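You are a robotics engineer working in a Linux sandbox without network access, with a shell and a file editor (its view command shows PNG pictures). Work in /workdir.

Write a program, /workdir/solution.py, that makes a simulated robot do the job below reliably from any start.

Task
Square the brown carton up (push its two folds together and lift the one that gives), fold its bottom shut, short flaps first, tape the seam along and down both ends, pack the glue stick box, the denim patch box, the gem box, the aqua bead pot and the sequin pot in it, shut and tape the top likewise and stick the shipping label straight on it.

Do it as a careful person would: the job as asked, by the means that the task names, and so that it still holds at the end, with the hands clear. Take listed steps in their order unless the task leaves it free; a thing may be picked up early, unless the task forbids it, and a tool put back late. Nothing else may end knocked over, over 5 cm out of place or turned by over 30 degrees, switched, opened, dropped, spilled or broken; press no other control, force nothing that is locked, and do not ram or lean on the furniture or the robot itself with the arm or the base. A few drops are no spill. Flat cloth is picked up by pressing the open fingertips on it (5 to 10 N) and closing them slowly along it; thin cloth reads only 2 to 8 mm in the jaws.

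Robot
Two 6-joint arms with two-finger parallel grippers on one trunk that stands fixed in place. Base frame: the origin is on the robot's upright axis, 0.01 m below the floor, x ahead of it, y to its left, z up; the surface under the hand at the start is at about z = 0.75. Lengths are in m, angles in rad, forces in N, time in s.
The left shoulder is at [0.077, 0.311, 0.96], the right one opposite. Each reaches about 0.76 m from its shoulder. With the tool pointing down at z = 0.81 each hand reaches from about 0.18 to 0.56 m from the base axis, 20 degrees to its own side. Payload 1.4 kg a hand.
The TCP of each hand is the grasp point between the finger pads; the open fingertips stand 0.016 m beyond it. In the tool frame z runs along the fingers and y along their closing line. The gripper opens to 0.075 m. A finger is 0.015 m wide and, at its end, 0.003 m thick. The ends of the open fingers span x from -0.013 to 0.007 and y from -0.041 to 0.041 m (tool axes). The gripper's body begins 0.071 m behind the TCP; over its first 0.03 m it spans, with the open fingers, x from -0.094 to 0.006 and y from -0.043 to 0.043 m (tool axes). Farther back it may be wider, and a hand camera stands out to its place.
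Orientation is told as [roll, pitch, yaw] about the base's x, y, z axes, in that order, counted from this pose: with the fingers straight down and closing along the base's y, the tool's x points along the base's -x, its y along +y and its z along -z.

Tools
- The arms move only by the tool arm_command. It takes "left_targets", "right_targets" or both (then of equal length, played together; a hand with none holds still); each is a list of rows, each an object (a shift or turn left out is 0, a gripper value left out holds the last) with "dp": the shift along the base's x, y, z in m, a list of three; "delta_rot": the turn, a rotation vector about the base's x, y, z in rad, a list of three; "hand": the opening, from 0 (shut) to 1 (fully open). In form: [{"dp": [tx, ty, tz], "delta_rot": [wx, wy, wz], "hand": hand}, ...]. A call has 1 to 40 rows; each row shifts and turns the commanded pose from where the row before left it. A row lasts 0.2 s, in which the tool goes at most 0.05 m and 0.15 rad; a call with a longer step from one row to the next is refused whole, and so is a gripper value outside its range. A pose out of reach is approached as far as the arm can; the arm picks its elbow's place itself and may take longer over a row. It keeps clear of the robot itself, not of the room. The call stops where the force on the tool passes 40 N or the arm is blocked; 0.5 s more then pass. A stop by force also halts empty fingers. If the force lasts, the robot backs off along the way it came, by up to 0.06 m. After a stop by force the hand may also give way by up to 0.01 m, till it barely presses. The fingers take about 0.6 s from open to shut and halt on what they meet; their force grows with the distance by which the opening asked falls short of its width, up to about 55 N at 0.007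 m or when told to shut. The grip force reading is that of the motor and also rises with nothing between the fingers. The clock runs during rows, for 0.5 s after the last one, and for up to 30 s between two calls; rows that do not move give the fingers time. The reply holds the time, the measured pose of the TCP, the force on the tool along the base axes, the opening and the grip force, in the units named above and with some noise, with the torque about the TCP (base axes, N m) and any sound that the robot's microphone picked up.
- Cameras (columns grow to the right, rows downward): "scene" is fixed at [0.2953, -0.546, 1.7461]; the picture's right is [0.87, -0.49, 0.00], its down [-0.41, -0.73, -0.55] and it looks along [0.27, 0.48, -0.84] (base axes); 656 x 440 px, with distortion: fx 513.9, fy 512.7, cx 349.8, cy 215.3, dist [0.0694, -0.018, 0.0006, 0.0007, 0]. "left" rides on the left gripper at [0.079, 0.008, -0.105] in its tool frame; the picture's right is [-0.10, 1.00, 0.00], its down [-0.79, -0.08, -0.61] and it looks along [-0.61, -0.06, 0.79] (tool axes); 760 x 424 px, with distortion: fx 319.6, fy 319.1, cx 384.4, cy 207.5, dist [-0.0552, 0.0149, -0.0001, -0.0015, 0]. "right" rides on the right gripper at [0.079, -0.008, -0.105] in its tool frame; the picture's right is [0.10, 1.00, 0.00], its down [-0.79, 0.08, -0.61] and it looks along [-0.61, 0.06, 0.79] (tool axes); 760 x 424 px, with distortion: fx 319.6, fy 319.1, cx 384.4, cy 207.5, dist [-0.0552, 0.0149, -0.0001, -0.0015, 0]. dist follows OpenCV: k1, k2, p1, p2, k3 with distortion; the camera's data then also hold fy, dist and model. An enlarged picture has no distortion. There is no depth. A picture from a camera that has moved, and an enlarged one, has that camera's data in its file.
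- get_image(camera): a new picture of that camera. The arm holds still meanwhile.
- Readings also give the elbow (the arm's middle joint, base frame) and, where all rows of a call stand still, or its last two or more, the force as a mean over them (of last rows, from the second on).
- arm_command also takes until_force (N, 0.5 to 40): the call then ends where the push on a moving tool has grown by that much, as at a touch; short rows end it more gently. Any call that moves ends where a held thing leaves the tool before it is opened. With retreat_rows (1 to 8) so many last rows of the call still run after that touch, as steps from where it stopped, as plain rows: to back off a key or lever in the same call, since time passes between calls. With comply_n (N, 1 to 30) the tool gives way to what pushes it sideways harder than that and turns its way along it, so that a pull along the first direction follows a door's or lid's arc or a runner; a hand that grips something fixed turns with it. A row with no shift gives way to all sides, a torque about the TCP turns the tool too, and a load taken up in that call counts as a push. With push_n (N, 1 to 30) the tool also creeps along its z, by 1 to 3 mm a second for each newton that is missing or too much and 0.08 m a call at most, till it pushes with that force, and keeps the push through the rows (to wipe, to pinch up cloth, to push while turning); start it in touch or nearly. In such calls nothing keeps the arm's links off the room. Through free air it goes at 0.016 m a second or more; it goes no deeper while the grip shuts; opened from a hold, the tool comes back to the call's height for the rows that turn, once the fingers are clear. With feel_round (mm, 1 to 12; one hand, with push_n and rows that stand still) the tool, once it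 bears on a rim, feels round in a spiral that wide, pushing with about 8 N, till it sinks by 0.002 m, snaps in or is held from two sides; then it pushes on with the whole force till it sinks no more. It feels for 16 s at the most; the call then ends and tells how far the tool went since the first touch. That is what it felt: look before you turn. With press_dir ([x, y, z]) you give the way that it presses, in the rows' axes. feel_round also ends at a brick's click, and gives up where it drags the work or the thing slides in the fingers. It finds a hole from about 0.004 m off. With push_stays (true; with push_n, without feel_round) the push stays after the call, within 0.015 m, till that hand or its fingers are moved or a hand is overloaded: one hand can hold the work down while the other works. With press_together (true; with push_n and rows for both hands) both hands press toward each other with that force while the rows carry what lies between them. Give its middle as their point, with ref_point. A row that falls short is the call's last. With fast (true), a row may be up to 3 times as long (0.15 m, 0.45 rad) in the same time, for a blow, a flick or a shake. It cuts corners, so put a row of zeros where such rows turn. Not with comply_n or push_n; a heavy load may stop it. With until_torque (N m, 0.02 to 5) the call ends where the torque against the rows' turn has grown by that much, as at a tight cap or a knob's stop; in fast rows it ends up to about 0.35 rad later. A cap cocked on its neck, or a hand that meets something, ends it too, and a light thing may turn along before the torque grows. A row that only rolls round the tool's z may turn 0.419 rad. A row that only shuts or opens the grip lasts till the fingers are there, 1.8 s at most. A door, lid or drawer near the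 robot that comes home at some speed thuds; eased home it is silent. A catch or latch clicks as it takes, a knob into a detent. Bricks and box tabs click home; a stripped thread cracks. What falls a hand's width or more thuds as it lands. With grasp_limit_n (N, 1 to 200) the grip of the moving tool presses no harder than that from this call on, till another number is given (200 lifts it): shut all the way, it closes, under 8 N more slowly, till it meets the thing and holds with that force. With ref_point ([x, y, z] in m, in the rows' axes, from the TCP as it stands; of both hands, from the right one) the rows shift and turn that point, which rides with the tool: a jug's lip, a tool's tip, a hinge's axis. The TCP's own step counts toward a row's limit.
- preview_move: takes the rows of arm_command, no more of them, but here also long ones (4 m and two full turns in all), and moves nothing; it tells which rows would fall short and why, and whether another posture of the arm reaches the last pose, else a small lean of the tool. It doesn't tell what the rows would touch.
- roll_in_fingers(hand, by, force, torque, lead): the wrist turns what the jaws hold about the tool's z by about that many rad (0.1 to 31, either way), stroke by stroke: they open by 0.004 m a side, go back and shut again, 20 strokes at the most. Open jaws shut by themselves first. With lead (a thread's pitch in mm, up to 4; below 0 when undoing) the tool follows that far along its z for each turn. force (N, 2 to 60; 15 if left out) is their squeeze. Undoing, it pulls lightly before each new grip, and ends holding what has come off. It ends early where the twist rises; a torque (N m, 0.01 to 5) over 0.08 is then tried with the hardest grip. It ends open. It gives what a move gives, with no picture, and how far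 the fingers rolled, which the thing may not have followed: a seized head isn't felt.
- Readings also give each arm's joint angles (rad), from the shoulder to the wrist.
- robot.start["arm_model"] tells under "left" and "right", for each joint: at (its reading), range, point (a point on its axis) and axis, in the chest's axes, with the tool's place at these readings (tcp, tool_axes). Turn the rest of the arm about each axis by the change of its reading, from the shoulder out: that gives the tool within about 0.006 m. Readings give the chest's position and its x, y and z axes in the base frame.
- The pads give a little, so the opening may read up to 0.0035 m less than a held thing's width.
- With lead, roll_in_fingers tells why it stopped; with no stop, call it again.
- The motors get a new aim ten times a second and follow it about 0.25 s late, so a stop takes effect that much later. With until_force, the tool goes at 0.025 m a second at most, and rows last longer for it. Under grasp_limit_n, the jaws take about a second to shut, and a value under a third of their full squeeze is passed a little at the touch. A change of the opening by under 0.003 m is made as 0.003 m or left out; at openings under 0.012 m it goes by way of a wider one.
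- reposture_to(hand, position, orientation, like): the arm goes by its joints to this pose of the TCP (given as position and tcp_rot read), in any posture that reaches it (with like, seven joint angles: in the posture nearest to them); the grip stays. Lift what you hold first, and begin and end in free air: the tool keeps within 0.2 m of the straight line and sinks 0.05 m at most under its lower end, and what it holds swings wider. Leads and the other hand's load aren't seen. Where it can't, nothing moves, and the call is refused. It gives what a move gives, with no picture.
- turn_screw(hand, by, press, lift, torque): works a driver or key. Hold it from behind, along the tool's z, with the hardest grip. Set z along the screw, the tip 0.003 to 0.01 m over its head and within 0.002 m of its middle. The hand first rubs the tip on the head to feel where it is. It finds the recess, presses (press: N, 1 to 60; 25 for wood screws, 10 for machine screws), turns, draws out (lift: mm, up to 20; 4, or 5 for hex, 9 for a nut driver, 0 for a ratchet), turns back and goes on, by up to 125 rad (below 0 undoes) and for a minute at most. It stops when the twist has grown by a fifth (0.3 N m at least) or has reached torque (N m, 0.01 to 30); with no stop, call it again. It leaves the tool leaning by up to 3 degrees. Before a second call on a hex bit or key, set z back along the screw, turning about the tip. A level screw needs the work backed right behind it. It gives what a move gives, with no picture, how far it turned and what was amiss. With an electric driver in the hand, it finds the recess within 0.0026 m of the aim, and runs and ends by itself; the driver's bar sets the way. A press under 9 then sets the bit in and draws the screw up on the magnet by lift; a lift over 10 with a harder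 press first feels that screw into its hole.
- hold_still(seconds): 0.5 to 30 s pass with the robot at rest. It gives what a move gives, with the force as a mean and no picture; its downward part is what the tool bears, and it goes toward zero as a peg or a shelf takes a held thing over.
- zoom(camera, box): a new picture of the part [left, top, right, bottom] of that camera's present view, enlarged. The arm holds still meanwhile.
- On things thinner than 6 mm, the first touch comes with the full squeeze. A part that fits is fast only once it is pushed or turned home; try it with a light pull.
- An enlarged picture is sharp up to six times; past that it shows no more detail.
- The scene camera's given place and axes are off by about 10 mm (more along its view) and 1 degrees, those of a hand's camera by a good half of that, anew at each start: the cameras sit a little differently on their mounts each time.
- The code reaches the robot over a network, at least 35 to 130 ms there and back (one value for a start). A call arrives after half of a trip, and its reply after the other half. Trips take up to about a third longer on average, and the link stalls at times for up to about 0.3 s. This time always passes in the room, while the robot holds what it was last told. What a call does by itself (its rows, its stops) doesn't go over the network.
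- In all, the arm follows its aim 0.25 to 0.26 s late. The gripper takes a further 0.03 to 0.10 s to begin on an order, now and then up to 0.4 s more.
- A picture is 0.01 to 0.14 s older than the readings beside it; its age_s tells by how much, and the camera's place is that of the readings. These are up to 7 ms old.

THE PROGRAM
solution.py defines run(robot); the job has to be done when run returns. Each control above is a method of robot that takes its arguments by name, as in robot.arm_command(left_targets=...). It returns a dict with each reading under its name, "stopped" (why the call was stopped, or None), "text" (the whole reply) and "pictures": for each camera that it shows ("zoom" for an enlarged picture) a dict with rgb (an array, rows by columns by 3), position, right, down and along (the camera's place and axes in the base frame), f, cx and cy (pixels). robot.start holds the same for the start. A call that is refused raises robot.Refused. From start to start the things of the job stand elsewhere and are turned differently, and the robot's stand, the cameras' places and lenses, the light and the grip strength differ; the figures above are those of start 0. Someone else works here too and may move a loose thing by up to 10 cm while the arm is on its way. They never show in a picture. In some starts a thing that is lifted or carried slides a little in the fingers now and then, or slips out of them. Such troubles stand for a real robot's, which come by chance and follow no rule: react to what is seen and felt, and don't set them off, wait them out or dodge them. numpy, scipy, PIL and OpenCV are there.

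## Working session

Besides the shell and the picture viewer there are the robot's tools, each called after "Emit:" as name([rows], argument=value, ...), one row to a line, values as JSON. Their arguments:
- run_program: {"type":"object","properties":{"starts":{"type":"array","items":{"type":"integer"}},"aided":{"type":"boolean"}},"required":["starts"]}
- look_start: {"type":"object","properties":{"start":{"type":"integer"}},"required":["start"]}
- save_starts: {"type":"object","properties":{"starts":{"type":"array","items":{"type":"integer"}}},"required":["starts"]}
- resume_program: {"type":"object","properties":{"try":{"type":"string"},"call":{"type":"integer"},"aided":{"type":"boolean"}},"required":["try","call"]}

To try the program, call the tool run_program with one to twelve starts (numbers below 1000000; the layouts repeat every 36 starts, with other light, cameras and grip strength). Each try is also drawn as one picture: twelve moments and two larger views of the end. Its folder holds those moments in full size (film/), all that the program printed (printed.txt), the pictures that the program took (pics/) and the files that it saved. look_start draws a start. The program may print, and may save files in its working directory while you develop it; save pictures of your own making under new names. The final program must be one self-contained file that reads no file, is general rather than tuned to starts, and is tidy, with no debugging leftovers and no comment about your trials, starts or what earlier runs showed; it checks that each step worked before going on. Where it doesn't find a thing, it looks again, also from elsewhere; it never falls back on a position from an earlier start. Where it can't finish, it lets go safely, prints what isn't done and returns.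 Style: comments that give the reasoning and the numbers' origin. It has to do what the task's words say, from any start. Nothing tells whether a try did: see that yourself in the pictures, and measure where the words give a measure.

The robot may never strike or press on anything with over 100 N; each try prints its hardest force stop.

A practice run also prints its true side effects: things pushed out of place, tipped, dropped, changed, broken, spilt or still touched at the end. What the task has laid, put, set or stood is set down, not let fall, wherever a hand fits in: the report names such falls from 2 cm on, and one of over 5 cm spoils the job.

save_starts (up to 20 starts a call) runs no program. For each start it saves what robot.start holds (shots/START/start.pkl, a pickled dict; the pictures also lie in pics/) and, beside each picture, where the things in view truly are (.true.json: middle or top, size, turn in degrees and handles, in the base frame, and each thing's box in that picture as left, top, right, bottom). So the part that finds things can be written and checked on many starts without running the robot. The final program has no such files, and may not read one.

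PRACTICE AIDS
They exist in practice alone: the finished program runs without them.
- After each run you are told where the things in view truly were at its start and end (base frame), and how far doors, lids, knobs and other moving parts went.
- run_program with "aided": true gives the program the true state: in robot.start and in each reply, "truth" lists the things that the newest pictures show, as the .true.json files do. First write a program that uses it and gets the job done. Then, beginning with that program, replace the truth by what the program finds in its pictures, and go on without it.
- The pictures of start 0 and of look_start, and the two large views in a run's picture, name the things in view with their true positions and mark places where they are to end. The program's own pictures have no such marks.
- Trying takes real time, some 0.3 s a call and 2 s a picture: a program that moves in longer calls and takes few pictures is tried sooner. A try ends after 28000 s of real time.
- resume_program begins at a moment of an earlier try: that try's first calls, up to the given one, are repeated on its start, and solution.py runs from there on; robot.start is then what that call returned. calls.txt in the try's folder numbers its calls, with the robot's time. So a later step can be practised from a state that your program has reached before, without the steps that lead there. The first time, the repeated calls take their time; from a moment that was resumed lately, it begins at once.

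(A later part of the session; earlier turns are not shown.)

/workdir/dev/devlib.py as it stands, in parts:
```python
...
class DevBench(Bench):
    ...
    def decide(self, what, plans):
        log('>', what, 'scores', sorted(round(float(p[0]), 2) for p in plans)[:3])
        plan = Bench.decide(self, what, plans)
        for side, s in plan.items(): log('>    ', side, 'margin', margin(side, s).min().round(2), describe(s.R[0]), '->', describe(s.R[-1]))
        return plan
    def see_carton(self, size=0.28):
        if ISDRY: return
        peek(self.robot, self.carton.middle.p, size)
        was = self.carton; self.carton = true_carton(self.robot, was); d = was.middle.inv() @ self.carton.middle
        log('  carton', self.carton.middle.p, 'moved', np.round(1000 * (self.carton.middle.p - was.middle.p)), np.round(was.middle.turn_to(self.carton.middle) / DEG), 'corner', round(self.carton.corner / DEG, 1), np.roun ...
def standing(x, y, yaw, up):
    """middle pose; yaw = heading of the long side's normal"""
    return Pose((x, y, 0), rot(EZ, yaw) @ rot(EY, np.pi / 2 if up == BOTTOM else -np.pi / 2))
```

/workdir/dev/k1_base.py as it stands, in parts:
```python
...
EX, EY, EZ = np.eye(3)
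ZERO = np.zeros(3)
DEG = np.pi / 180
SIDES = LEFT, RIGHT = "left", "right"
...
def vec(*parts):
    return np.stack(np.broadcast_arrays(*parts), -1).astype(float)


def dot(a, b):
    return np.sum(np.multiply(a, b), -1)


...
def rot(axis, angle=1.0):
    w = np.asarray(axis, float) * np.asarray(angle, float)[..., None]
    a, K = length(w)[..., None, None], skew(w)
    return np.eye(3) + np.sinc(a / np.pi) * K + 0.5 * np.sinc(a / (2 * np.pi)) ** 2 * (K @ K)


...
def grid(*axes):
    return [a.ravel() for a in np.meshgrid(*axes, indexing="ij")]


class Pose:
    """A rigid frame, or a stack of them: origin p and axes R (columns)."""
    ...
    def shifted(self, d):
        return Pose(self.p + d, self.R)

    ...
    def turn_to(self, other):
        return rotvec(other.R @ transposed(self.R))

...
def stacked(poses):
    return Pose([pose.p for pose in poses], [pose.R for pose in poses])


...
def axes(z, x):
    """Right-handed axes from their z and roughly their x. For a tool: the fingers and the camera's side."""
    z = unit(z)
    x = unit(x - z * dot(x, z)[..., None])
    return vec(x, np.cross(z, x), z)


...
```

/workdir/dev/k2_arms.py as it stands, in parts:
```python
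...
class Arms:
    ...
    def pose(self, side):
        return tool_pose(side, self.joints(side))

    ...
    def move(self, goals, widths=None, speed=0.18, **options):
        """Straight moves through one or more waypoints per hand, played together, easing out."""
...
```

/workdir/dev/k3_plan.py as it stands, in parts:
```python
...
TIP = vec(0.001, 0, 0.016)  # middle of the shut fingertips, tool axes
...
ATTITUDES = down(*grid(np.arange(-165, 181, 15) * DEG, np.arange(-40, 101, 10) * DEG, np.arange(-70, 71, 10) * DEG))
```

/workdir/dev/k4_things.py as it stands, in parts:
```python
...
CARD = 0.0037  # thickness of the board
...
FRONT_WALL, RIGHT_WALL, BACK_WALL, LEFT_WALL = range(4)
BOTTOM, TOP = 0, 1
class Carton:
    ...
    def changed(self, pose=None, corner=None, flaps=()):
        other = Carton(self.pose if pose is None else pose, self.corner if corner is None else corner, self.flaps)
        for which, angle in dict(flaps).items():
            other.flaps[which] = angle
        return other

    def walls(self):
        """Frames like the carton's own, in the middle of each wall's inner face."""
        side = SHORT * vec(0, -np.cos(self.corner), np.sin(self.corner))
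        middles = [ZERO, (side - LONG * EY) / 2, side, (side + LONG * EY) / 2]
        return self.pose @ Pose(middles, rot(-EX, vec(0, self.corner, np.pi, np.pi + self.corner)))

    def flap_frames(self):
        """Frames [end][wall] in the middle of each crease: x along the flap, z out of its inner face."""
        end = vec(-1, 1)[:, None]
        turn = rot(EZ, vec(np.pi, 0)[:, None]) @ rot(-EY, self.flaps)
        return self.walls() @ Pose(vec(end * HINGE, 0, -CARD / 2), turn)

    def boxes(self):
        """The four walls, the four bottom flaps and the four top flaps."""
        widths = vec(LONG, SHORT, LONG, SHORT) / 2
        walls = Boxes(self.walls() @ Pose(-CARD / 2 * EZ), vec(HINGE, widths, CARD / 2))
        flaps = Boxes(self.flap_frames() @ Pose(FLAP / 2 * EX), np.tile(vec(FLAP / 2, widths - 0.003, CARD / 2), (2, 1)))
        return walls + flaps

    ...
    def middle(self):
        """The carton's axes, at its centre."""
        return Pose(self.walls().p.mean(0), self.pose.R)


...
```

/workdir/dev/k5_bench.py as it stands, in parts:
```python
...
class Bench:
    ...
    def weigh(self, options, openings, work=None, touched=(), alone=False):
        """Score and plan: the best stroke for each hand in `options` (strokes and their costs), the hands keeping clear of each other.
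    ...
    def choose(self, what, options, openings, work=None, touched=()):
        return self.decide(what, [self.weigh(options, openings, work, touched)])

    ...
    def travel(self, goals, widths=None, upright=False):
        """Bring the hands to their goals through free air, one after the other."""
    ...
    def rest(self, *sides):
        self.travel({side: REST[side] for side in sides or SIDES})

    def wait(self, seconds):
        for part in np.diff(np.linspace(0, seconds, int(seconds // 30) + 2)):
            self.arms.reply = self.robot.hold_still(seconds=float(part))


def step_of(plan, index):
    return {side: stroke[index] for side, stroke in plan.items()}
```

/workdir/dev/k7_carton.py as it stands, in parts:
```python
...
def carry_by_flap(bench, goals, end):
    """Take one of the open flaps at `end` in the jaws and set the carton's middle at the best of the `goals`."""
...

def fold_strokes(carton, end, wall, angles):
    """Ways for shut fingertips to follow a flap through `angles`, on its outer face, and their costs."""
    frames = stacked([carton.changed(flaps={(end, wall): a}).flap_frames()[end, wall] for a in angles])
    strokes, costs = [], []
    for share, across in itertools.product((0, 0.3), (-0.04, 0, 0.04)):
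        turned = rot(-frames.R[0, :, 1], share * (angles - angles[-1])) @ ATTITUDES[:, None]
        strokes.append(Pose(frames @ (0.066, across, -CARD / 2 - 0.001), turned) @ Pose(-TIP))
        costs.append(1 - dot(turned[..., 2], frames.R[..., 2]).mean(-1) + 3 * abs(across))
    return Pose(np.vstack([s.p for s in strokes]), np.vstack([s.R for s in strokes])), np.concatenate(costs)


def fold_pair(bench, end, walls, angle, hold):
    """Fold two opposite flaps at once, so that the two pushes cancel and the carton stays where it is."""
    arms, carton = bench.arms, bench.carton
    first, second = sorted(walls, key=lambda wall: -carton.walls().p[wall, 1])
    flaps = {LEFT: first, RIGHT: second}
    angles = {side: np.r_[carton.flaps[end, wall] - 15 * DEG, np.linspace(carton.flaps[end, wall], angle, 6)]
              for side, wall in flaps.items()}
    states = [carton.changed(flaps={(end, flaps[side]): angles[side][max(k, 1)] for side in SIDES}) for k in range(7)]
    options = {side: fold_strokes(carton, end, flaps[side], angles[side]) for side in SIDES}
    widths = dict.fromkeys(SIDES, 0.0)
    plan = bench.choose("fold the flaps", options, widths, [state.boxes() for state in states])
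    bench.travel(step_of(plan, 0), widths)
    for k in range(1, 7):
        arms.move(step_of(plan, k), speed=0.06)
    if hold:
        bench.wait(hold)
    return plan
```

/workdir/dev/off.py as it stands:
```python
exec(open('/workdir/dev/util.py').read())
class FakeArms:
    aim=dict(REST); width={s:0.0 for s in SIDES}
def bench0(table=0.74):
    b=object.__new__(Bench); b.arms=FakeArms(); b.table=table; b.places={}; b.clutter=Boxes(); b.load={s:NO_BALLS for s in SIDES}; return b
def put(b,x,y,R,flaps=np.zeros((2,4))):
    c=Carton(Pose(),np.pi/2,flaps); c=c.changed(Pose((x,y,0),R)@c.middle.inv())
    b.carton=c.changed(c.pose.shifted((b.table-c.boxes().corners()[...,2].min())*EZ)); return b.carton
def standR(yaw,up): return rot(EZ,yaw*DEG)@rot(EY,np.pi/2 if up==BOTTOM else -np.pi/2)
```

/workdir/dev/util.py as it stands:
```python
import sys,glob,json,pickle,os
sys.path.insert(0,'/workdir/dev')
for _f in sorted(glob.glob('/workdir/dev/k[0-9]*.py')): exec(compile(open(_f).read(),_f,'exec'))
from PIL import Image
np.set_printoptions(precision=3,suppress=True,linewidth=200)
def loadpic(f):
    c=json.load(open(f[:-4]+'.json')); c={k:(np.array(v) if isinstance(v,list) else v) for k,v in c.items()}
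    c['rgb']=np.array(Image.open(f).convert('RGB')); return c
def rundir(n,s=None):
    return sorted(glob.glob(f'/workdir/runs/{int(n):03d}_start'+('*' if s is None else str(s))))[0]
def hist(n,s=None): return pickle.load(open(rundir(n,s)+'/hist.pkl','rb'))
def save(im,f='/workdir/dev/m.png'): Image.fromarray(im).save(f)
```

View /workdir/dev/m.png

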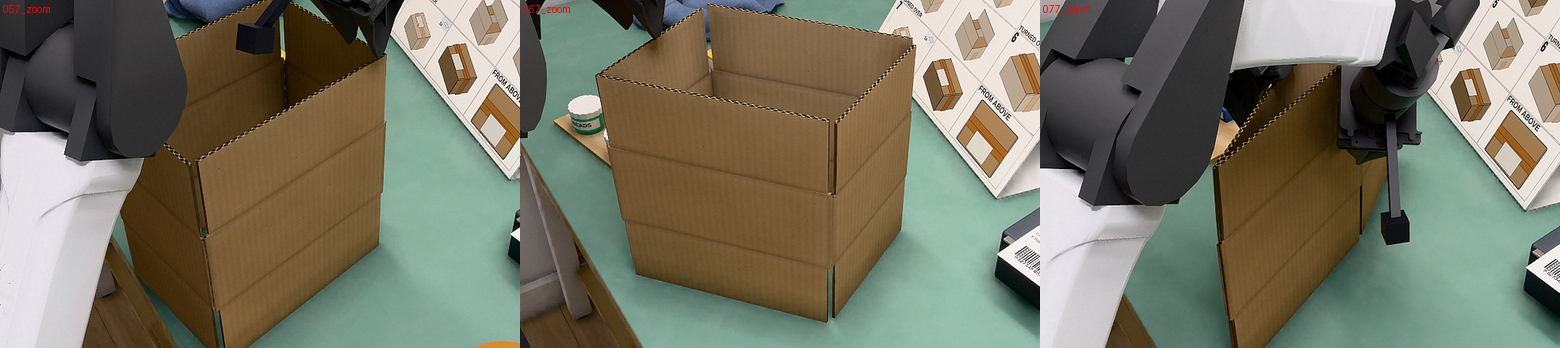

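```bash
cd /workdir && python3 - <<'E'
s=open('dev/k7_carton.py').read()
a=s.index('def fold_strokes')
s=s[:a]+'''def fold_strokes(carton, end, wall, angles):
    """Ways for two open fingertips to follow a flap through `angles`, on its outer face, and their costs."""
    frames = stacked([carton.changed(flaps={(end, wall): a}).flap_frames()[end, wall] for a in angles])
    first, last, face = grid(np.arange(10, 91, 10) * DEG, np.arange(-20, 51, 5) * DEG, (-1, 1))
    lean = first[:, None] + (last - first)[:, None] * np.linspace(0, 1, len(angles))
    crease = frames.R[0, :, 1]
    turned = rot(crease, lean) @ axes(-EZ, np.cross(crease, EZ) * face[:, None, None])
    strokes = Pose(frames @ (0.066, 0, -CARD / 2 - 0.001), turned) @ Pose(-TIP)
    return strokes, 1 - dot(turned[..., 2], frames.R[..., 2]).mean(-1)


def fold_pair(bench, end, walls, angle, hold):
    """Fold two opposite flaps at once, so that the two pushes cancel and the carton stays where it is."""
    arms, carton = bench.arms, bench.carton.squared()
    first, second = sorted(walls, key=lambda wall: -carton.walls().p[wall, 1])
    flaps = {LEFT: first, RIGHT: second}
    angles = {side: np.r_[carton.flaps[end, wall] - 25 * DEG, np.linspace(carton.flaps[end, wall], angle, 7)]
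              for side, wall in flaps.items()}
    states = [carton.changed(flaps={(end, flaps[side]): angles[side][max(k, 1)] for side in SIDES}) for k in range(8)]
    options = {side: fold_strokes(carton, end, flaps[side], angles[side]) for side in SIDES}
    widths = dict.fromkeys(SIDES, 0.07)
    plan = bench.choose("fold the flaps", options, widths, [state.boxes() for state in states])
    bench.travel(step_of(plan, 0), widths)
    bench.carton, bench.plan = carton, plan
    for k in range(1, 8):
        arms.move(step_of(plan, k), speed=0.06)
    if hold:
        bench.wait(hold)
    return plan
'''
open('dev/k7_carton.py','w').write(s)
s=open('dev/k4_things.py').read()
s=s.replace('''    def walls(self):''','''    def squared(self):
        square = self.changed(corner=np.pi / 2)
        return square.changed(self.pose.shifted(self.middle.p - square.middle.p))

    def walls(self):''')
open('dev/k4_things.py','w').write(s)
E
cat > dev/e7.py <<'E'
def experiment(robot, A):
    b=DevBench(robot,A); b.see_carton()
    p=fold_pair(b,BOTTOM,(LEFT_WALL,RIGHT_WALL),130*DEG,0)
    b.see_carton()
    A.move({s:p[s][-2:1:-1] for s in SIDES},speed=0.08)
    b.see_carton()
E
dev/B e7.py 28 035 45
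```

```text
resume 035_start28 45
['return self.decide(what, [self.weigh(options, openings, work, touched)])', 'plan = Bench.decide(self, what, plans)', 'raise Failed(f"there is no way to {what}")', 'Failed: there is no way to fold the flaps']
> fold the flaps scores [40.11]
dry calls 0 worst margin (9,)
```

Emit:
resume_program(try="035_start28", call=45, aided=true)

```text
start 28: the program ran to its end; ended at 168 s after 1 calls; force stops 0; side effects: none; picture: runs/036_start28/film.png
truly, at the start (base frame, m): brown carton middle [0.493, 0.022, 0.75], turned -91.0 degrees; glue stick box middle [0.617, 0.331, 0.768], turned -80.0 degrees; brown carton inside top [0.449, 0.023, 0.836], turned -91.0 degrees; denim patch box middle [0.538, 0.317, 0.767], turned -80.0 degrees; gem box middle [0.458, 0.303, 0.769], turned -80.0 degrees; aqua bead pot middle [0.373, 0.334, 0.775], turned -80.0 degrees; sequin pot middle [0.389, 0.245, 0.775], turned -80.0 degrees; shipping label middle [0.673, -0.267, 0.823], turned -87.0 degrees; brown carton back bottom flap middle [0.396, -0.145, 0.76], turned to 0.0 degrees (shut 90.0, open 0.0); brown carton front bottom flap middle [0.4, 0.024, 0.75], turned to 0.0 degrees (shut 90.0, open 0.0); brown carton right bottom flap middle [0.399, -0.181, 0.753], turned to -0.0 degrees (shut 90.0, open 0.0); brown carton left bottom flap middle [0.404, 0.059, 0.757], turned to 0.0 degrees (shut 90.0, open 0.0); brown carton back wall middle [0.49, -0.147, 0.76], turned to 178.0 degrees (shut 90.0, open 0.0); brown carton right wall middle [0.489, -0.183, 0.753], turned to 2.0 degrees (shut 90.0, open 0.0); brown carton left wall middle [0.494, 0.057, 0.757], turned to 2.0 degrees (shut 90.0, open 0.0); brown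 carton back top flap middle [0.583, -0.15, 0.76], turned to 0.0 degrees (shut 90.0, open 0.0)
truly, at the end (base frame, m): brown carton middle [0.536, 0.014, 0.884], turned 127.0 degrees; glue stick box middle [0.617, 0.332, 0.768], turned -80.0 degrees; brown carton inside top [0.466, -0.037, 0.929], turned 127.0 degrees; denim patch box middle [0.539, 0.325, 0.767], turned -82.0 degrees; gem box middle [0.458, 0.304, 0.769], turned -80.0 degrees; aqua bead pot middle [0.373, 0.335, 0.775], turned -80.0 degrees; sequin pot middle [0.389, 0.246, 0.775], turned -80.0 degrees; shipping label middle [0.673, -0.267, 0.823], turned -87.0 degrees; brown carton right bottom flap middle [0.384, 0.077, 0.974], turned to 0.0 degrees (shut 90.0, open 0.0); brown carton back bottom flap middle [0.378, -0.057, 0.978], turned to 0.8 degrees (shut 90.0, open 0.0); brown carton right wall middle [0.384, 0.077, 0.884], turned to 77.4 degrees (shut 90.0, open 0.0); brown carton front bottom flap middle [0.536, 0.014, 0.978], turned to 0.1 degrees (shut 90.0, open 0.0); brown carton back wall middle [0.377, -0.057, 0.884], turned to 102.6 degrees (shut 90.0, open 0.0); brown carton right top flap middle [0.384, 0.077, 0.795], turned to -0.0 degrees (shut 90.0, open 0.0); brown carton left bottom flap middle [0.529, -0.12, 0.974], turned to 0.0 degrees (shut 90.0, open 0.0); brown carton back top flap middle [0.377, -0.057, 0.791], turned to -0.0 degrees (shut 90.0, open 0.0)
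truly, parts that move: brown carton back bottom flap turns from 90 (shut) to 0 (open) degrees: 0 at the start, 0 to 0.8 on the way, 0.8 at the end; brown carton front bottom flap turns from 90 (shut) to 0 (open) degrees: 0 at the start, 0 to 0.1 on the way, 0.1 at the end; brown carton right bottom flap turns from 90 (shut) to 0 (open) degrees: -0 at the start, -1.3 to -0 on the way, 0 at the end; brown carton left bottom flap turns from 90 (shut) to 0 (open) degrees: 0 at the start, 0 to 0 on the way, 0 at the end; brown carton back wall turns from 90 (shut) to 0 (open) degrees: 178 at the start, 45 to 178 on the way, 102.6 at the end; brown carton right wall turns from 90 (shut) to 0 (open) degrees: 2 at the start, 2 to 135 on the way, 77.4 at the end; brown carton left wall turns from 90 (shut) to 0 (open) degrees: 2 at the start, 2 to 135 on the way, 77.4 at the end; brown carton back top flap turns from 90 (shut) to 0 (open) degrees: 0 at the start, 0 to 0 on the way, -0 at the end
['return self.decide(what, [self.weigh(options, openings, work, touched)])', 'plan = Bench.decide(self, what, plans)', 'raise Failed(f"there is no way to {what}")', '<run_path>.Failed: there is no way to fold the flaps']
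```

```bash
cd /workdir && dev/L zoom 3 520
```

```text
runs/036_start28
#46 zoom scene C[0.536, 0.014, 0.884] y127 t90 W=77.4
 carton [0.456 -0.021 0.884] moved [6. 19. 1.] [0. 0. 12.] corner 77.4 [[0, 0, 1, 0], [1, 0, 0, 0]]
> fold the flaps scores [40.1]
Traceback (most recent call last):
 File "solution.py", line 932, in run
 experiment(spy, arms)
 ~~~~~~~~~~^^^^^^^^^^^
 File "solution.py", line 995, in experiment
 p=fold_pair(b,BOTTOM,(LEFT_WALL,RIGHT_WALL),130*DEG,0)
 File "solution.py", line 791, in fold_pair
 plan = bench.choose("fold the flaps", options, widths, [state.boxes() for state in states])
 File "solution.py", line 672, in choose
 return self.decide(what, [self.weigh(options, openings, work, touched)])
 ~~~~~~~~~~~^^^^^^^^^^^^^^^^^^^^^^^^^^^^^^^^^^^^^^^^^^^^^^^^^^^^^^
 File "solution.py", line 981, in decide
 plan = Bench.decide(self, what, plans)
 File "solution.py", line 668, in decide
 raise Failed(f"there is no way to {what}")
<run_path>.Failed: there is no way to fold the flaps
real time 1
```

View /workdir/dev/m.png

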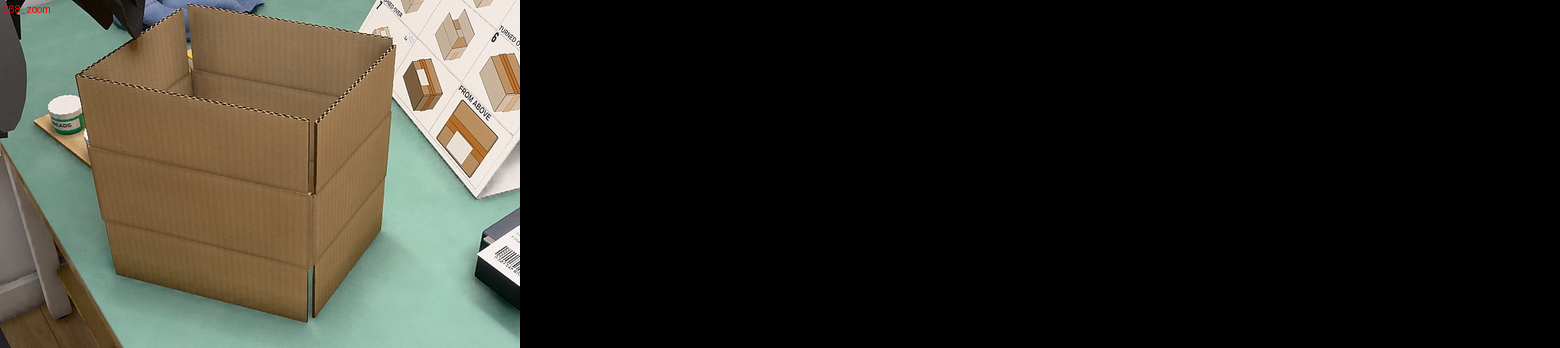

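```bash
cd /workdir && cat > /tmp/a.py <<'E'
exec(open('/workdir/dev/off.py').read())
b=bench0()
for end in (BOTTOM,TOP):
 for x,y in ((0.34,0),(0.40,0),(0.46,0),(0.40,-0.06),(0.46,-0.06)):
    out=[]
    for yaw in (-30,-20,-10,0,10,20,30,40):
        fl=np.zeros((2,4)); fl[0]=end*np.pi/2
        carton=put(b,x,y,standR(yaw,end),fl)
        flaps={LEFT:LEFT_WALL,RIGHT:RIGHT_WALL}; ang=np.r_[-25*DEG,np.linspace(0,125*DEG,7)]
        states = [carton.changed(flaps={(end, flaps[side]): ang[max(k, 1)] for side in SIDES}) for k in range(8)]
        sc,p=b.weigh({side: fold_strokes(carton, end, flaps[side], ang) for side in SIDES},dict.fromkeys(SIDES,0.07),[s.boxes() for s in states])
        out.append(f'{yaw}:{sc:.1f}')
    print(end,x,y,*out)
E
python3 /tmp/a.py
```

```text
0 0.34 0 -30:40.2 -20:1.4 -10:0.6 0:1.4 10:0.6 20:1.4 30:40.2 40:40.2
0 0.4 0 -30:40.1 -20:40.1 -10:0.7 0:0.4 10:0.7 20:40.1 30:40.1 40:40.1
0 0.46 0 -30:40.1 -20:40.1 -10:40.1 0:0.4 10:40.1 20:40.1 30:40.1 40:40.1
0 0.4 -0.06 -30:40.1 -20:40.1 -10:0.4 0:0.6 10:2.0 20:40.1 30:40.1 40:40.1
0 0.46 -0.06 -30:40.1 -20:40.1 -10:0.8 0:0.8 10:40.1 20:40.1 30:40.1 40:40.1
1 0.34 0 -30:0.7 -20:0.6 -10:0.4 0:1.4 10:0.4 20:0.6 30:0.7 40:2.2
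1 0.4 0 -30:0.9 -20:0.7 -10:0.4 0:1.0 10:0.4 20:0.7 30:0.9 40:3.4
1 0.46 0 -30:40.1 -20:3.0 -10:0.5 0:0.4 10:0.5 20:3.0 30:40.1 40:40.1
1 0.4 -0.06 -30:2.4 -20:0.5 -10:0.4 0:0.4 10:1.5 20:0.6 30:0.8 40:1.9
1 0.46 -0.06 -30:40.1 -20:40.1 -10:0.4 0:0.4 10:0.6 20:1.3 30:40.1 40:40.1
```

```bash
cd /workdir && python3 - <<'E'
s=open('dev/k7_carton.py').read()
a=s.index('    first, last, face = grid('); b=s.index('def fold_pair')
s=s[:a]+'''    first, last, twist, face = grid(np.arange(-70, 21, 10) * DEG, np.arange(0, 71, 10) * DEG,
                                    np.arange(-30, 31, 10) * DEG, (0, np.pi))
    lean = first[:, None] + (last - first)[:, None] * np.linspace(0, 1, len(angles))
    tips = Pose(vec(0.069 - 0.03 * np.abs(twist), 0, -CARD / 2), rot(EZ, twist))[:, None]
    strokes = frames @ tips @ Pose(ZERO, rot(EY, lean) @ rot(EZ, face)[:, None]) @ Pose(-TIP)
    return strokes, 1 - np.cos(lean).mean(-1) + 3 * twist**2


'''+s[b:]
open('dev/k7_carton.py','w').write(s)
E
python3 /tmp/a.py | head -5
cat > dev/e7.py <<'E'
def experiment(robot, A):
    b=DevBench(robot,A); b.see_carton()
    carry_by_flap(b,[(standing(0.44,-0.03,a*DEG,BOTTOM),0) for a in (0,180)],BOTTOM); b.see_carton()
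    p=fold_pair(b,BOTTOM,(LEFT_WALL,RIGHT_WALL),130*DEG,0)
    b.see_carton()
    A.move({s:p[s][-2:1:-1] for s in SIDES},speed=0.08)
    b.see_carton()
E
dev/B e7.py 28 035 37
```

```text
0 0.34 0 -30:31.4 -20:0.7 -10:0.6 0:11.3 10:0.6 20:0.7 30:31.4 40:40.3
0 0.4 0 -30:40.1 -20:1.2 -10:0.6 0:1.6 10:0.6 20:1.2 30:40.1 40:29.8
0 0.46 0 -30:40.1 -20:40.1 -10:2.5 0:0.9 10:2.5 20:40.1 30:40.1 40:40.1
0 0.4 -0.06 -30:40.1 -20:2.4 -10:1.6 0:0.6 10:0.7 20:40.1 30:40.1 40:40.1
0 0.46 -0.06 -30:40.1 -20:40.1 -10:1.1 0:0.6 10:2.3 20:40.1 30:25.8 40:40.1
resume 035_start28 37
> carry the carton scores [0.19, 0.38, 0.43]
>     right margin 0.23 z[ 0.49  0.09 -0.87] cam[-0.85 -0.15 -0.5 ] -> z[-0.    0.5  -0.87] cam[-0.   -0.87 -0.5 ]
> fold the flaps scores [1.64]
>     left margin 0.23 z[-0.   -0.97 -0.26] cam[-0.    0.26 -0.97] -> z[-0.   -0.17 -0.98] cam[-0.    0.98 -0.17]
>     right margin 0.23 z[ 0.11  0.96 -0.25] cam[-0.13  0.26  0.96] -> z[-0.16  0.49 -0.86] cam[-0.06  0.86  0.5 ]
dry calls 17 worst margin (np.float64(0.06), 9, 'right', array([ 0.437, -0.18 ,  1.149]))
```

Emit:
resume_program(try="035_start28", call=37, aided=true)

```text
start 28: the program ran to its end; ended at 190 s after 21 calls; force stops 0; side effects: none; picture: runs/037_start28/film.png
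truly, at the start (base frame, m): brown carton middle [0.493, 0.022, 0.75], turned -91.0 degrees; glue stick box middle [0.617, 0.331, 0.768], turned -80.0 degrees; brown carton inside top [0.449, 0.023, 0.836], turned -91.0 degrees; denim patch box middle [0.538, 0.317, 0.767], turned -80.0 degrees; gem box middle [0.458, 0.303, 0.769], turned -80.0 degrees; aqua bead pot middle [0.373, 0.334, 0.775], turned -80.0 degrees; sequin pot middle [0.389, 0.245, 0.775], turned -80.0 degrees; shipping label middle [0.673, -0.267, 0.823], turned -87.0 degrees; brown carton back bottom flap middle [0.396, -0.145, 0.76], turned to 0.0 degrees (shut 90.0, open 0.0); brown carton front bottom flap middle [0.4, 0.024, 0.75], turned to 0.0 degrees (shut 90.0, open 0.0); brown carton right bottom flap middle [0.399, -0.181, 0.753], turned to -0.0 degrees (shut 90.0, open 0.0); brown carton left bottom flap middle [0.404, 0.059, 0.757], turned to 0.0 degrees (shut 90.0, open 0.0); brown carton back wall middle [0.49, -0.147, 0.76], turned to 178.0 degrees (shut 90.0, open 0.0); brown carton right wall middle [0.489, -0.183, 0.753], turned to 2.0 degrees (shut 90.0, open 0.0); brown carton left wall middle [0.494, 0.057, 0.757], turned to 2.0 degrees (shut 90.0, open 0.0); brown carton back top flap middle [0.583, -0.15, 0.76], turned to 0.0 degrees (shut 90.0, open 0.0)
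truly, at the end (base frame, m): brown carton middle [0.354, -0.024, 0.884], turned -83.0 degrees; glue stick box middle [0.617, 0.332, 0.768], turned -80.0 degrees; brown carton inside top [0.44, -0.013, 0.929], turned -83.0 degrees; denim patch box middle [0.539, 0.325, 0.767], turned -82.0 degrees; gem box middle [0.458, 0.304, 0.769], turned -80.0 degrees; aqua bead pot middle [0.373, 0.335, 0.775], turned -80.0 degrees; sequin pot middle [0.389, 0.246, 0.775], turned -80.0 degrees; shipping label middle [0.673, -0.267, 0.823], turned -87.0 degrees; brown carton right bottom flap middle [0.453, -0.103, 0.957], turned to 53.2 degrees (shut 90.0, open 0.0); brown carton left bottom flap middle [0.429, 0.067, 0.951], turned to 62.3 degrees (shut 90.0, open 0.0); brown carton right wall middle [0.456, -0.137, 0.884], turned to 87.7 degrees (shut 90.0, open 0.0); brown carton left wall middle [0.426, 0.105, 0.884], turned to 87.7 degrees (shut 90.0, open 0.0); brown carton front bottom flap middle [0.353, -0.024, 0.978], turned to -1.5 degrees (shut 90.0, open 0.0); brown carton back bottom flap middle [0.528, -0.009, 0.978], turned to -1.5 degrees (shut 90.0, open 0.0); brown carton back wall middle [0.527, -0.009, 0.884], turned to 92.3 degrees (shut 90.0, open 0.0); brown carton right top flap middle [0.456, -0.137, 0.795], turned to -0.0 degrees (shut 90.0, open 0.0)
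truly, parts that move: brown carton back bottom flap turns from 90 (shut) to 0 (open) degrees: 0 at the start, -3.9 to 0.8 on the way, -1.5 at the end; brown carton front bottom flap turns from 90 (shut) to 0 (open) degrees: 0 at the start, -4.2 to 0.1 on the way, -1.5 at the end; brown carton right bottom flap turns from 90 (shut) to 0 (open) degrees: -0 at the start, -0 to 101.4 on the way, 53.2 at the end; brown carton left bottom flap turns from 90 (shut) to 0 (open) degrees: 0 at the start, 0 to 119.8 on the way, 62.3 at the end; brown carton back wall turns from 90 (shut) to 0 (open) degrees: 178 at the start, 45 to 178 on the way, 92.3 at the end; brown carton right wall turns from 90 (shut) to 0 (open) degrees: 2 at the start, 2 to 135 on the way, 87.7 at the end; brown carton left wall turns from 90 (shut) to 0 (open) degrees: 2 at the start, 2 to 135 on the way, 87.7 at the end; brown carton back top flap turns from 90 (shut) to 0 (open) degrees: 0 at the start, -0.1 to 0 on the way, -0.1 at the end
```

```bash
cd /workdir && dev/L zoom 2 640
```

```text
runs/037_start28
#38 zoom scene C[0.391, 0.047, 0.884] y-169 t90 W=87.0
 carton [0.403 -0.039 0.884] moved [3. 1. 1.] [-0. 0. 1.] corner 87.0 [[0, 0, 1, 0], [1, 0, 0, 0]]
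> carry the carton scores [0.19, 0.45, 0.55]
> right margin 0.23 z[0.49 0.09 -0.87] cam[-0.85 -0.16 -0.5 ] -> z[-0. 0.5 -0.87] cam[-0. -0.87 -0.5 ]
#39 | L[0.268 0.38 1.058] e[-2 0 -2] r[0 0 0] F[4 1 4] w0.0
#40 | R[0.348 0.04 1.046] e[-4 1 -2] r[0 1 1] F[7 10 6] w35.0
#41 | R[0.348 0.041 0.995] e[-4 2 -3] r[0 1 1] F[6 10 5] w35.0
#42 | R[0.349 0.042 0.995] e[-3 3 -3] r[0 0 0] F[6 9 4] w3.0 C[0.39, 0.056, 0.884] y-168 t90 W=85.5
#43 | R[0.355 -0.067 0.996] e[1 -2 -1] r[0 0 0] F[2 3 6] w3.0 C[0.35, -0.015, 0.885] y-89 t90 W=84.2
#44 | R[0.354 -0.067 0.994] e[1 -1 -3] r[0 0 0] F[2 2 4] w35.0 C[0.35, -0.013, 0.884] y-89 t90 W=83.6
#45 | R[0.355 -0.066 1.046] e[2 0 -1] r[0 0 0] F[-8 -3 -5] w35.0
 carton [0.436 -0.021 0.884] moved [-4. 9. 1.] [-0. -0. 1.] corner 83.8 [[0, 0, 1, 0], [1, 0, 0, 0]]
> fold the flaps scores [1.64]
> left margin 0.23 z[0.01 -0.97 -0.26] cam[-0. 0.26 -0.97] -> z[0. -0.17 -0.98] cam[-0.01 0.98 -0.17]
> right margin 0.22 z[0.1 0.96 -0.25] cam[-0.14 0.26 0.96] -> z[-0.17 0.49 -0.86] cam[-0.07 0.86 0.5 ]
#47 | L[0.433 0.147 0.993] e[-1 0 -5] r[1 1 0] F[-8 -2 -1] w70.0
#48 | R[0.437 -0.188 0.986] e[0 -1 -5] r[0 1 0] F[1 0 3] w70.0
#49 | L[0.436 0.116 1.009] e[2 0 1] r[-1 -1 0] F[-2 1 -5] w70.0 | R[0.438 -0.161 1.003] e[1 -1 3] r[1 -1 0] F[-1 -2 -4] w70.0 C[0.354, -0.019, 0.884] y-83 t90 W=83.6
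#50 | L[0.439 0.097 1.003] e[4 8 -3] r[1 0 1] F[-10 5 -3] w70.0 | R[0.442 -0.143 1.003] e[4 -8 4] r[0 -1 -1] F[-1 -4 -3] w70.0 C[0.354, -0.02, 0.884] y-82 t90 lb=16 rb=15 W=83.5
#51 | L[0.437 0.073 0.997] e[1 8 2] r[1 0 1] F[-10 7 -2] w70.0 | R[0.442 -0.117 0.999] e[3 -3 11] r[3 -1 -1] F[-10 -3 0] w70.0 C[0.354, -0.02, 0.884] y-82 t90 lb=34 rb=34 W=83.7
#52 | L[0.437 0.055 0.984] e[1 7 8] r[0 0 1] F[-9 7 -1] w70.0 | R[0.442 -0.101 0.986] e[3 -3 17] r[3 -2 0] F[-9 -4 2] w70.0 C[0.354, -0.021, 0.884] y-82 t90 bb=-4 fb=-4 lb=52 rb=50 W=84.0
#53 | L[0.44 0.042 0.967] e[4 3 15] r[-1 -1 1] F[-10 7 2] w70.0 | R[0.44 -0.087 0.968] e[1 3 20] r[4 -1 0] F[-10 -3 2] w70.0 C[0.355, -0.022, 0.884] y-83 t90 bb=-3 fb=-3 lb=70 rb=69 W=86.6
#54 | L[0.441 0.035 0.934] e[6 -4 7] r[-2 -1 0] F[-9 7 -1] w70.0 | R[0.439 -0.081 0.945] e[-1 10 20] r[5 -1 1] F[-11 -2 3] w70.0 C[0.354, -0.023, 0.884] y-83 t90 lb=100 rb=89 W=87.7
#55 | L[0.44 0.039 0.912] e[5 -9 8] r[-2 -2 0] F[-9 8 0] w70.0 | R[0.441 -0.082 0.932] e[0 19 27] r[6 -2 2] F[-11 0 4] w70.0 C[0.354, -0.024, 0.884] y-83 t90 lb=120 rb=101 W=87.7
 carton [0.441 -0.016 0.884] moved [5. 5. -0.] [0. -0. 6.] corner 88.0 [[-2, 101, -2, 120], [1, 0, 0, 0]]
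#57 | L[0.435 0.091 1.002] e[0 2 -5] r[1 0 0] F[10 -1 3] w70.0 | R[0.438 -0.136 0.994] e[1 0 -5] r[-1 0 0] F[10 -1 0] w70.0 C[0.354, -0.024, 0.884] y-83 t90 lb=62 rb=53 W=87.7
 carton [0.441 -0.016 0.884] moved [-0. -0. 0.] [-0. -0. 0.] corner 87.8 [[-2, 53, -2, 62], [1, 0, 0, 0]]
real time 49
```

View /workdir/dev/m.png

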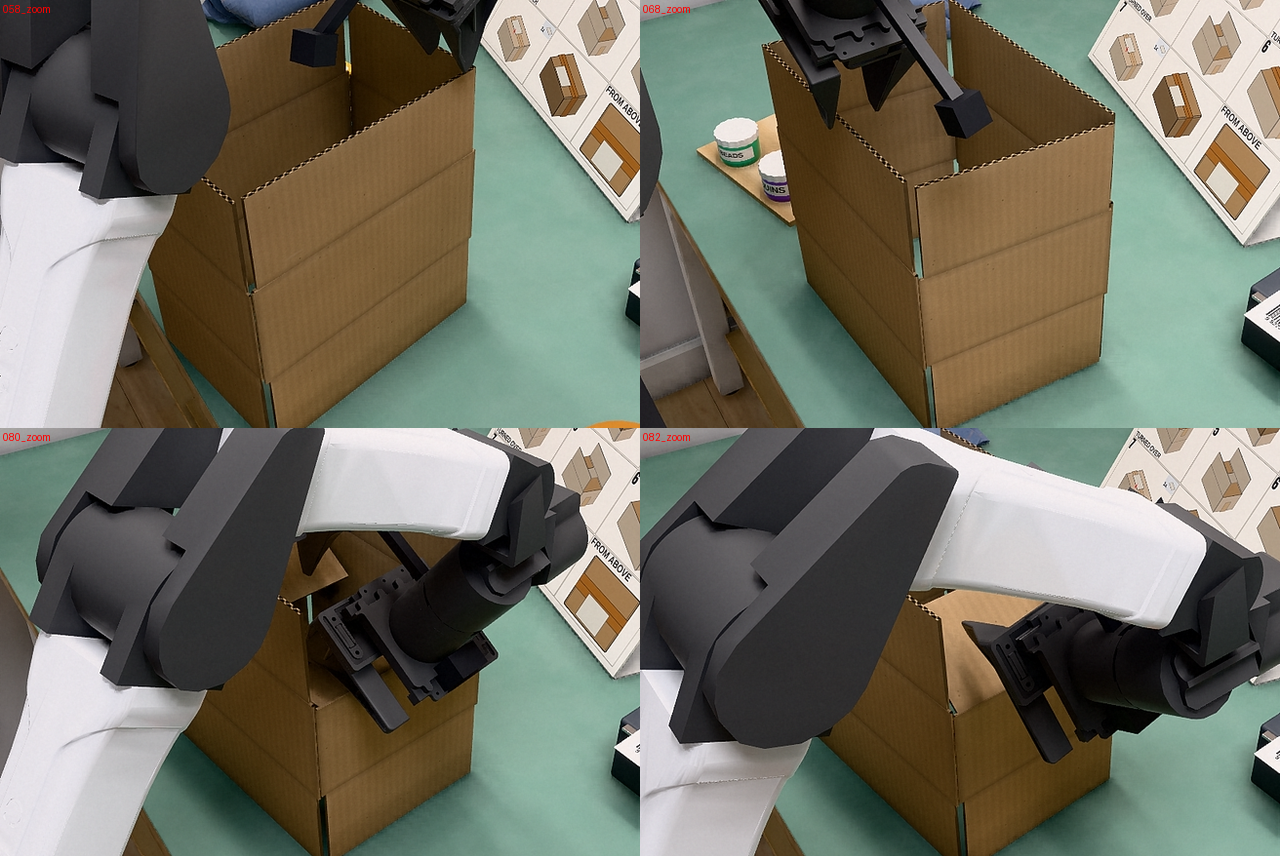

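```bash
cd /workdir && python3 - <<'E'
s=open('dev/k7_carton.py').read()
a=s.index('def fold_strokes')
s=s[:a]+'''def two_tip_strokes(frames):
    """Ways for two open fingertips to follow a flap's outer face through its `frames`, and their costs."""
    first, last, twist, untwist, face = grid(np.arange(-60, 21, 10) * DEG, np.arange(0, 61, 10) * DEG,
                                             *[np.arange(-30, 31, 10) * DEG] * 2, (0, np.pi))
    share = np.linspace(0, 1, len(frames))
    lean, twist = [a[:, None] + (b - a)[:, None] * share for a, b in ((first, last), (twist, untwist))]
    tips = Pose(vec(0.069 - 0.03 * np.abs(twist), 0, -CARD / 2), rot(EZ, twist) @ rot(EY, lean) @ rot(EZ, face)[:, None])
    # Leaning more than 45 degrees away from the camera, the fingers would lie on their sloping edges.
    on_edge = np.maximum(lean * np.cos(face)[:, None] - 35 * DEG, 0)[:, -1] / (10 * DEG)
    return frames @ tips @ Pose(-TIP), (1 - np.cos(lean) + 3 * twist**2).mean(-1) + on_edge**2


def one_tip_strokes(frames):
    """The same for shut fingertips, which may come from any side."""
    follow = frames[-1].turn_to(frames) * vec(0, 0.3)[:, None, None, None]
    turned = (rot(follow) @ ATTITUDES[:, None]).reshape(-1, len(frames), 3, 3)
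    strokes = Pose(frames @ (0.062, 0, -CARD / 2), turned) @ Pose(-TIP)
    return strokes, 1 - dot(turned[..., 2], frames.R[..., 2]).mean(-1)


def plan_fold(bench, end, walls, angle, strokes, opening):
    carton = bench.carton.squared()
    flaps = dict(zip(SIDES, sorted(walls, key=lambda wall: -carton.walls().p[wall, 1])))
    states = [carton.changed(flaps={(end, wall): carton.flaps[end, wall] * (1 - share) + angle * share - back for wall in walls})
              for share, back in [(0, 22 * DEG)] + [(share, 0) for share in np.linspace(0, 1, 7)]]
    frames = {side: stacked([state.flap_frames()[end, flaps[side]] for state in states]) for side in SIDES}
    boxes = [state.boxes() for state in states[1:2] + states[1:]]
    return bench.weigh({side: strokes(frames[side]) for side in SIDES}, dict.fromkeys(SIDES, opening), boxes), frames


def fold_pair(bench, end, walls, angle, strokes, opening, hold):
    """Fold two opposite flaps at once, so that the two pushes cancel and the carton stays where it is."""
    arms = bench.arms
    scored, frames = plan_fold(bench, end, walls, angle, strokes, opening)
    plan = bench.decide("fold the flaps", [scored])
    bench.travel(step_of(plan, 0), dict.fromkeys(SIDES, opening))
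    for k, force in enumerate((0, 2.5, 4, 5, 5, 5.5, 6.5), 1):
        arms.move(step_of(plan, k), speed=0.06, push={side: force * frames[side].R[k, :, 2] for side in SIDES})
    bench.wait(hold)
    arms.move({side: plan[side][-1].shifted(0.08 * EZ) for side in SIDES}, speed=0.08, push=dict.fromkeys(SIDES, ZERO))
    bench.carton = bench.carton.squared().changed(flaps={(end, wall): 0.72 * angle for wall in walls})
'''
open('dev/k7_carton.py','w').write(s)
E
cat > /tmp/a.py <<'E'
exec(open('/workdir/dev/off.py').read())
import time
b=bench0()
for end,long_ in ((BOTTOM,0),(BOTTOM,1),(TOP,1)):
 for x,y in ((0.40,0),(0.46,0),(0.40,-0.06),(0.46,-0.06)):
    out=[]; t=time.time()
    for yaw in (-20,-10,0,10,20,30,45,60):
        fl=np.zeros((2,4)); fl[0]=end*np.pi/2; fl[end,1::2]=long_*np.pi/2
        carton=put(b,x,y,standR(yaw,end),fl)
        sc=plan_fold(b,end,*(((1,3),122*DEG,two_tip_strokes,0.07),((0,2),92*DEG,one_tip_strokes,0.0))[long_])[0][0]
        out.append(f'{yaw}:{sc:.1f}')
    print(end,long_,x,y,*out,round(time.time()-t))
E
python3 /tmp/a.py
```

```text
0 0 0.4 0 -20:16.2 -10:19.1 0:22.0 10:19.1 20:16.2 30:40.1 45:40.1 60:40.1 2
0 0 0.46 0 -20:40.1 -10:8.4 0:8.3 10:8.4 20:40.1 30:40.1 45:40.1 60:40.1 2
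0 0 0.4 -0.06 -20:14.6 -10:8.3 0:8.6 10:10.3 20:14.5 30:40.1 45:40.1 60:40.1 2
0 0 0.46 -0.06 -20:40.1 -10:2.0 0:4.1 10:10.9 20:40.1 30:40.1 45:40.1 60:40.1 2
0 1 0.4 0 -20:0.6 -10:0.8 0:0.9 10:0.8 20:0.6 30:0.5 45:0.4 60:0.3 2
0 1 0.46 0 -20:1.0 -10:1.3 0:1.3 10:1.3 20:1.0 30:0.6 45:0.4 60:0.3 2
0 1 0.4 -0.06 -20:0.6 -10:0.8 0:0.9 10:1.0 20:0.7 30:0.5 45:0.3 60:0.2 2
0 1 0.46 -0.06 -20:0.8 -10:1.0 0:1.0 10:1.5 20:1.1 30:0.6 45:0.4 60:0.3 2
1 1 0.4 0 -20:0.5 -10:0.7 0:0.7 10:0.7 20:0.5 30:0.5 45:0.3 60:0.2 2
1 1 0.46 0 -20:0.8 -10:0.9 0:1.0 10:0.9 20:0.8 30:0.5 45:0.4 60:0.3 2
1 1 0.4 -0.06 -20:0.5 -10:0.7 0:0.9 10:0.8 20:0.5 30:0.5 45:0.3 60:0.2 2
1 1 0.46 -0.06 -20:0.7 -10:0.8 0:1.7 10:1.0 20:0.7 30:0.5 45:0.3 60:0.2 2
```

```bash
cd /workdir && python3 - <<'E'
s=open('dev/k7_carton.py').read()
s=s.replace('''    for k, force in enumerate((0, 2.5, 4, 5, 5, 5.5, 6.5), 1):
''','''    for k, force in enumerate((0, 2, 3, 4, 4.5, 5, 6), 1):
''')
open('dev/k7_carton.py','w').write(s)
s=open('/tmp/a.py').read()
s=s.replace("((BOTTOM,0),(BOTTOM,1),(TOP,1))","((BOTTOM,0),(BOTTOM,1))").replace("long_*np.pi/2","long_*0.6").replace("122*DEG,two","75*DEG,two").replace("((0,2),92*DEG","((1,3),122*DEG")
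exec(s)
E
cat > dev/e7.py <<'E'
def experiment(robot, A):
    b=DevBench(robot,A); b.see_carton()
    fold_pair(b,BOTTOM,(LEFT_WALL,RIGHT_WALL),122*DEG,one_tip_strokes,0.0,80); b.see_carton()
    fold_pair(b,BOTTOM,(FRONT_WALL,BACK_WALL),92*DEG,one_tip_strokes,0.0,50); b.see_carton()
    b.rest(); b.see_carton()
E
dev/B e7.py 28 037 58
```

```text
0 0 0.4 0 -20:0.4 -10:0.2 0:0.1 10:0.2 20:0.4 30:2.4 45:40.1 60:40.1 2
0 0 0.46 0 -20:6.7 -10:0.2 0:0.1 10:0.2 20:6.7 30:40.0 45:40.0 60:40.1 1
0 0 0.4 -0.06 -20:0.2 -10:0.2 0:0.2 10:0.2 20:0.5 30:3.1 45:40.1 60:40.0 2
0 0 0.46 -0.06 -20:40.1 -10:0.2 0:0.2 10:0.7 20:3.1 30:40.0 45:40.0 60:40.0 1
0 1 0.4 0 -20:0.3 -10:0.3 0:0.3 10:0.3 20:0.3 30:0.3 45:0.4 60:2.1 2
0 1 0.46 0 -20:0.3 -10:0.3 0:0.3 10:0.3 20:0.3 30:0.4 45:0.8 60:2.4 2
0 1 0.4 -0.06 -20:0.3 -10:0.3 0:0.3 10:0.3 20:0.3 30:0.4 45:0.5 60:0.7 2
0 1 0.46 -0.06 -20:0.3 -10:0.3 0:0.3 10:0.3 20:0.4 30:0.4 45:1.5 60:3.5 2
resume 037_start28 58
['return self.play({side: p[leg].toward(p[leg + 1], share) for side, p in points.items()}, widths, **options)', 'goal = {side: self._lead(side, path[min(i, len(path) - 1)], pushes[side][i])', 'raise Failed(f"the {side} hand can\'t reach {np.round(goal.p, 3)}")', "Failed: the left hand can't reach [0.433 0.052 0.985]"]
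> fold the flaps scores [0.27]
>     left margin 0.25 z[ 0.05 -0.41 -0.91] cam[-0.27 -0.88  0.38] -> z[ 0.  0. -1.] cam[-0.26 -0.97  0.  ]
>     right margin 0.44 z[ 0.14  0.56 -0.81] cam[-0.73 -0.49 -0.47] -> z[ 0.14  0.56 -0.81] cam[-0.73 -0.49 -0.47]
dry calls 12 worst margin (np.float64(0.125), 9, 'left', array([0.419, 0.091, 0.894]))
```

```bash
cd /workdir && sed -i 's/plan\[side\]\[-1\].shifted(0.08 \* EZ) for side in SIDES}, speed=0.08/plan[side][-2:0:-1] for side in SIDES}, speed=0.1/' dev/k7_carton.py && dev/B e7.py 28 037 58
```

```text
resume 037_start28 58
> fold the flaps scores [0.27]
>     left margin 0.25 z[ 0.05 -0.41 -0.91] cam[-0.27 -0.88  0.38] -> z[ 0.  0. -1.] cam[-0.26 -0.97  0.  ]
>     right margin 0.44 z[ 0.14  0.56 -0.81] cam[-0.73 -0.49 -0.47] -> z[ 0.14  0.56 -0.81] cam[-0.73 -0.49 -0.47]
> fold the flaps scores [1.12]
>     left margin 0.24 z[ 0.34 -0.4  -0.85] cam[-0.57 -0.81  0.15] -> z[ 0.34 -0.4  -0.85] cam[-0.57 -0.81  0.15]
>     right margin 0.74 z[ 0.83  0.28 -0.49] cam[ 0.36 -0.93  0.09] -> z[ 0.83  0.28 -0.49] cam[ 0.36 -0.93  0.09]
dry calls 27 worst margin (np.float64(0.125), 9, 'left', array([0.419, 0.091, 0.894]))
```

Emit:
resume_program(try="037_start28", call=58, aided=true)

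```text
start 28: the program ran to its end; ended at 376 s after 31 calls; force stops 0; side effects: none; picture: runs/038_start28/film.png
truly, at the start (base frame, m): brown carton middle [0.493, 0.022, 0.75], turned -91.0 degrees; glue stick box middle [0.617, 0.331, 0.768], turned -80.0 degrees; brown carton inside top [0.449, 0.023, 0.836], turned -91.0 degrees; denim patch box middle [0.538, 0.317, 0.767], turned -80.0 degrees; gem box middle [0.458, 0.303, 0.769], turned -80.0 degrees; aqua bead pot middle [0.373, 0.334, 0.775], turned -80.0 degrees; sequin pot middle [0.389, 0.245, 0.775], turned -80.0 degrees; shipping label middle [0.673, -0.267, 0.823], turned -87.0 degrees; brown carton back bottom flap middle [0.396, -0.145, 0.76], turned to 0.0 degrees (shut 90.0, open 0.0); brown carton front bottom flap middle [0.4, 0.024, 0.75], turned to 0.0 degrees (shut 90.0, open 0.0); brown carton right bottom flap middle [0.399, -0.181, 0.753], turned to -0.0 degrees (shut 90.0, open 0.0); brown carton left bottom flap middle [0.404, 0.059, 0.757], turned to 0.0 degrees (shut 90.0, open 0.0); brown carton back wall middle [0.49, -0.147, 0.76], turned to 178.0 degrees (shut 90.0, open 0.0); brown carton right wall middle [0.489, -0.183, 0.753], turned to 2.0 degrees (shut 90.0, open 0.0); brown carton left wall middle [0.494, 0.057, 0.757], turned to 2.0 degrees (shut 90.0, open 0.0); brown carton back top flap middle [0.583, -0.15, 0.76], turned to 0.0 degrees (shut 90.0, open 0.0)
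truly, at the end (base frame, m): brown carton middle [0.363, -0.029, 0.884], turned -80.0 degrees; glue stick box middle [0.617, 0.332, 0.768], turned -80.0 degrees; denim patch box middle [0.539, 0.325, 0.767], turned -82.0 degrees; gem box middle [0.458, 0.304, 0.769], turned -80.0 degrees; aqua bead pot middle [0.373, 0.335, 0.775], turned -80.0 degrees; sequin pot middle [0.389, 0.246, 0.775], turned -80.0 degrees; shipping label middle [0.673, -0.267, 0.823], turned -87.0 degrees; red tape gun middle [0.451, -0.377, 0.777], turned 5.0 degrees; brown carton right wall middle [0.469, -0.133, 0.884], turned to 90.7 degrees (shut 90.0, open 0.0); brown carton right bottom flap middle [0.461, -0.09, 0.933], turned to 88.1 degrees (shut 90.0, open 0.0); brown carton left bottom flap middle [0.436, 0.065, 0.933], turned to 88.1 degrees (shut 90.0, open 0.0); brown carton front bottom flap middle [0.397, -0.023, 0.961], turned to 53.1 degrees (shut 90.0, open 0.0); order board middle [0.499, 0.311, 0.752], turned -80.0 degrees; brown carton right top flap middle [0.469, -0.133, 0.795], turned to -0.0 degrees (shut 90.0, open 0.0); brown carton left top flap middle [0.428, 0.107, 0.795], turned to -0.0 degrees (shut 90.0, open 0.0)
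truly, parts that move: brown carton back bottom flap turns from 90 (shut) to 0 (open) degrees: 0 at the start, -3.9 to 89 on the way, 52.5 at the end; brown carton front bottom flap turns from 90 (shut) to 0 (open) degrees: 0 at the start, -4.2 to 90 on the way, 53.1 at the end; brown carton right bottom flap turns from 90 (shut) to 0 (open) degrees: -0 at the start, -0 to 136.6 on the way, 88.1 at the end; brown carton left bottom flap turns from 90 (shut) to 0 (open) degrees: 0 at the start, 0 to 141.2 on the way, 88.1 at the end; brown carton back wall turns from 90 (shut) to 0 (open) degrees: 178 at the start, 89.3 to 178 on the way, 89.3 at the end; brown carton right wall turns from 90 (shut) to 0 (open) degrees: 2 at the start, 2 to 90.7 on the way, 90.7 at the end; brown carton left wall turns from 90 (shut) to 0 (open) degrees: 2 at the start, 2 to 90.7 on the way, 90.7 at the end; brown carton back top flap turns from 90 (shut) to 0 (open) degrees: 0 at the start, 0 to 0 on the way, -0 at the end
```

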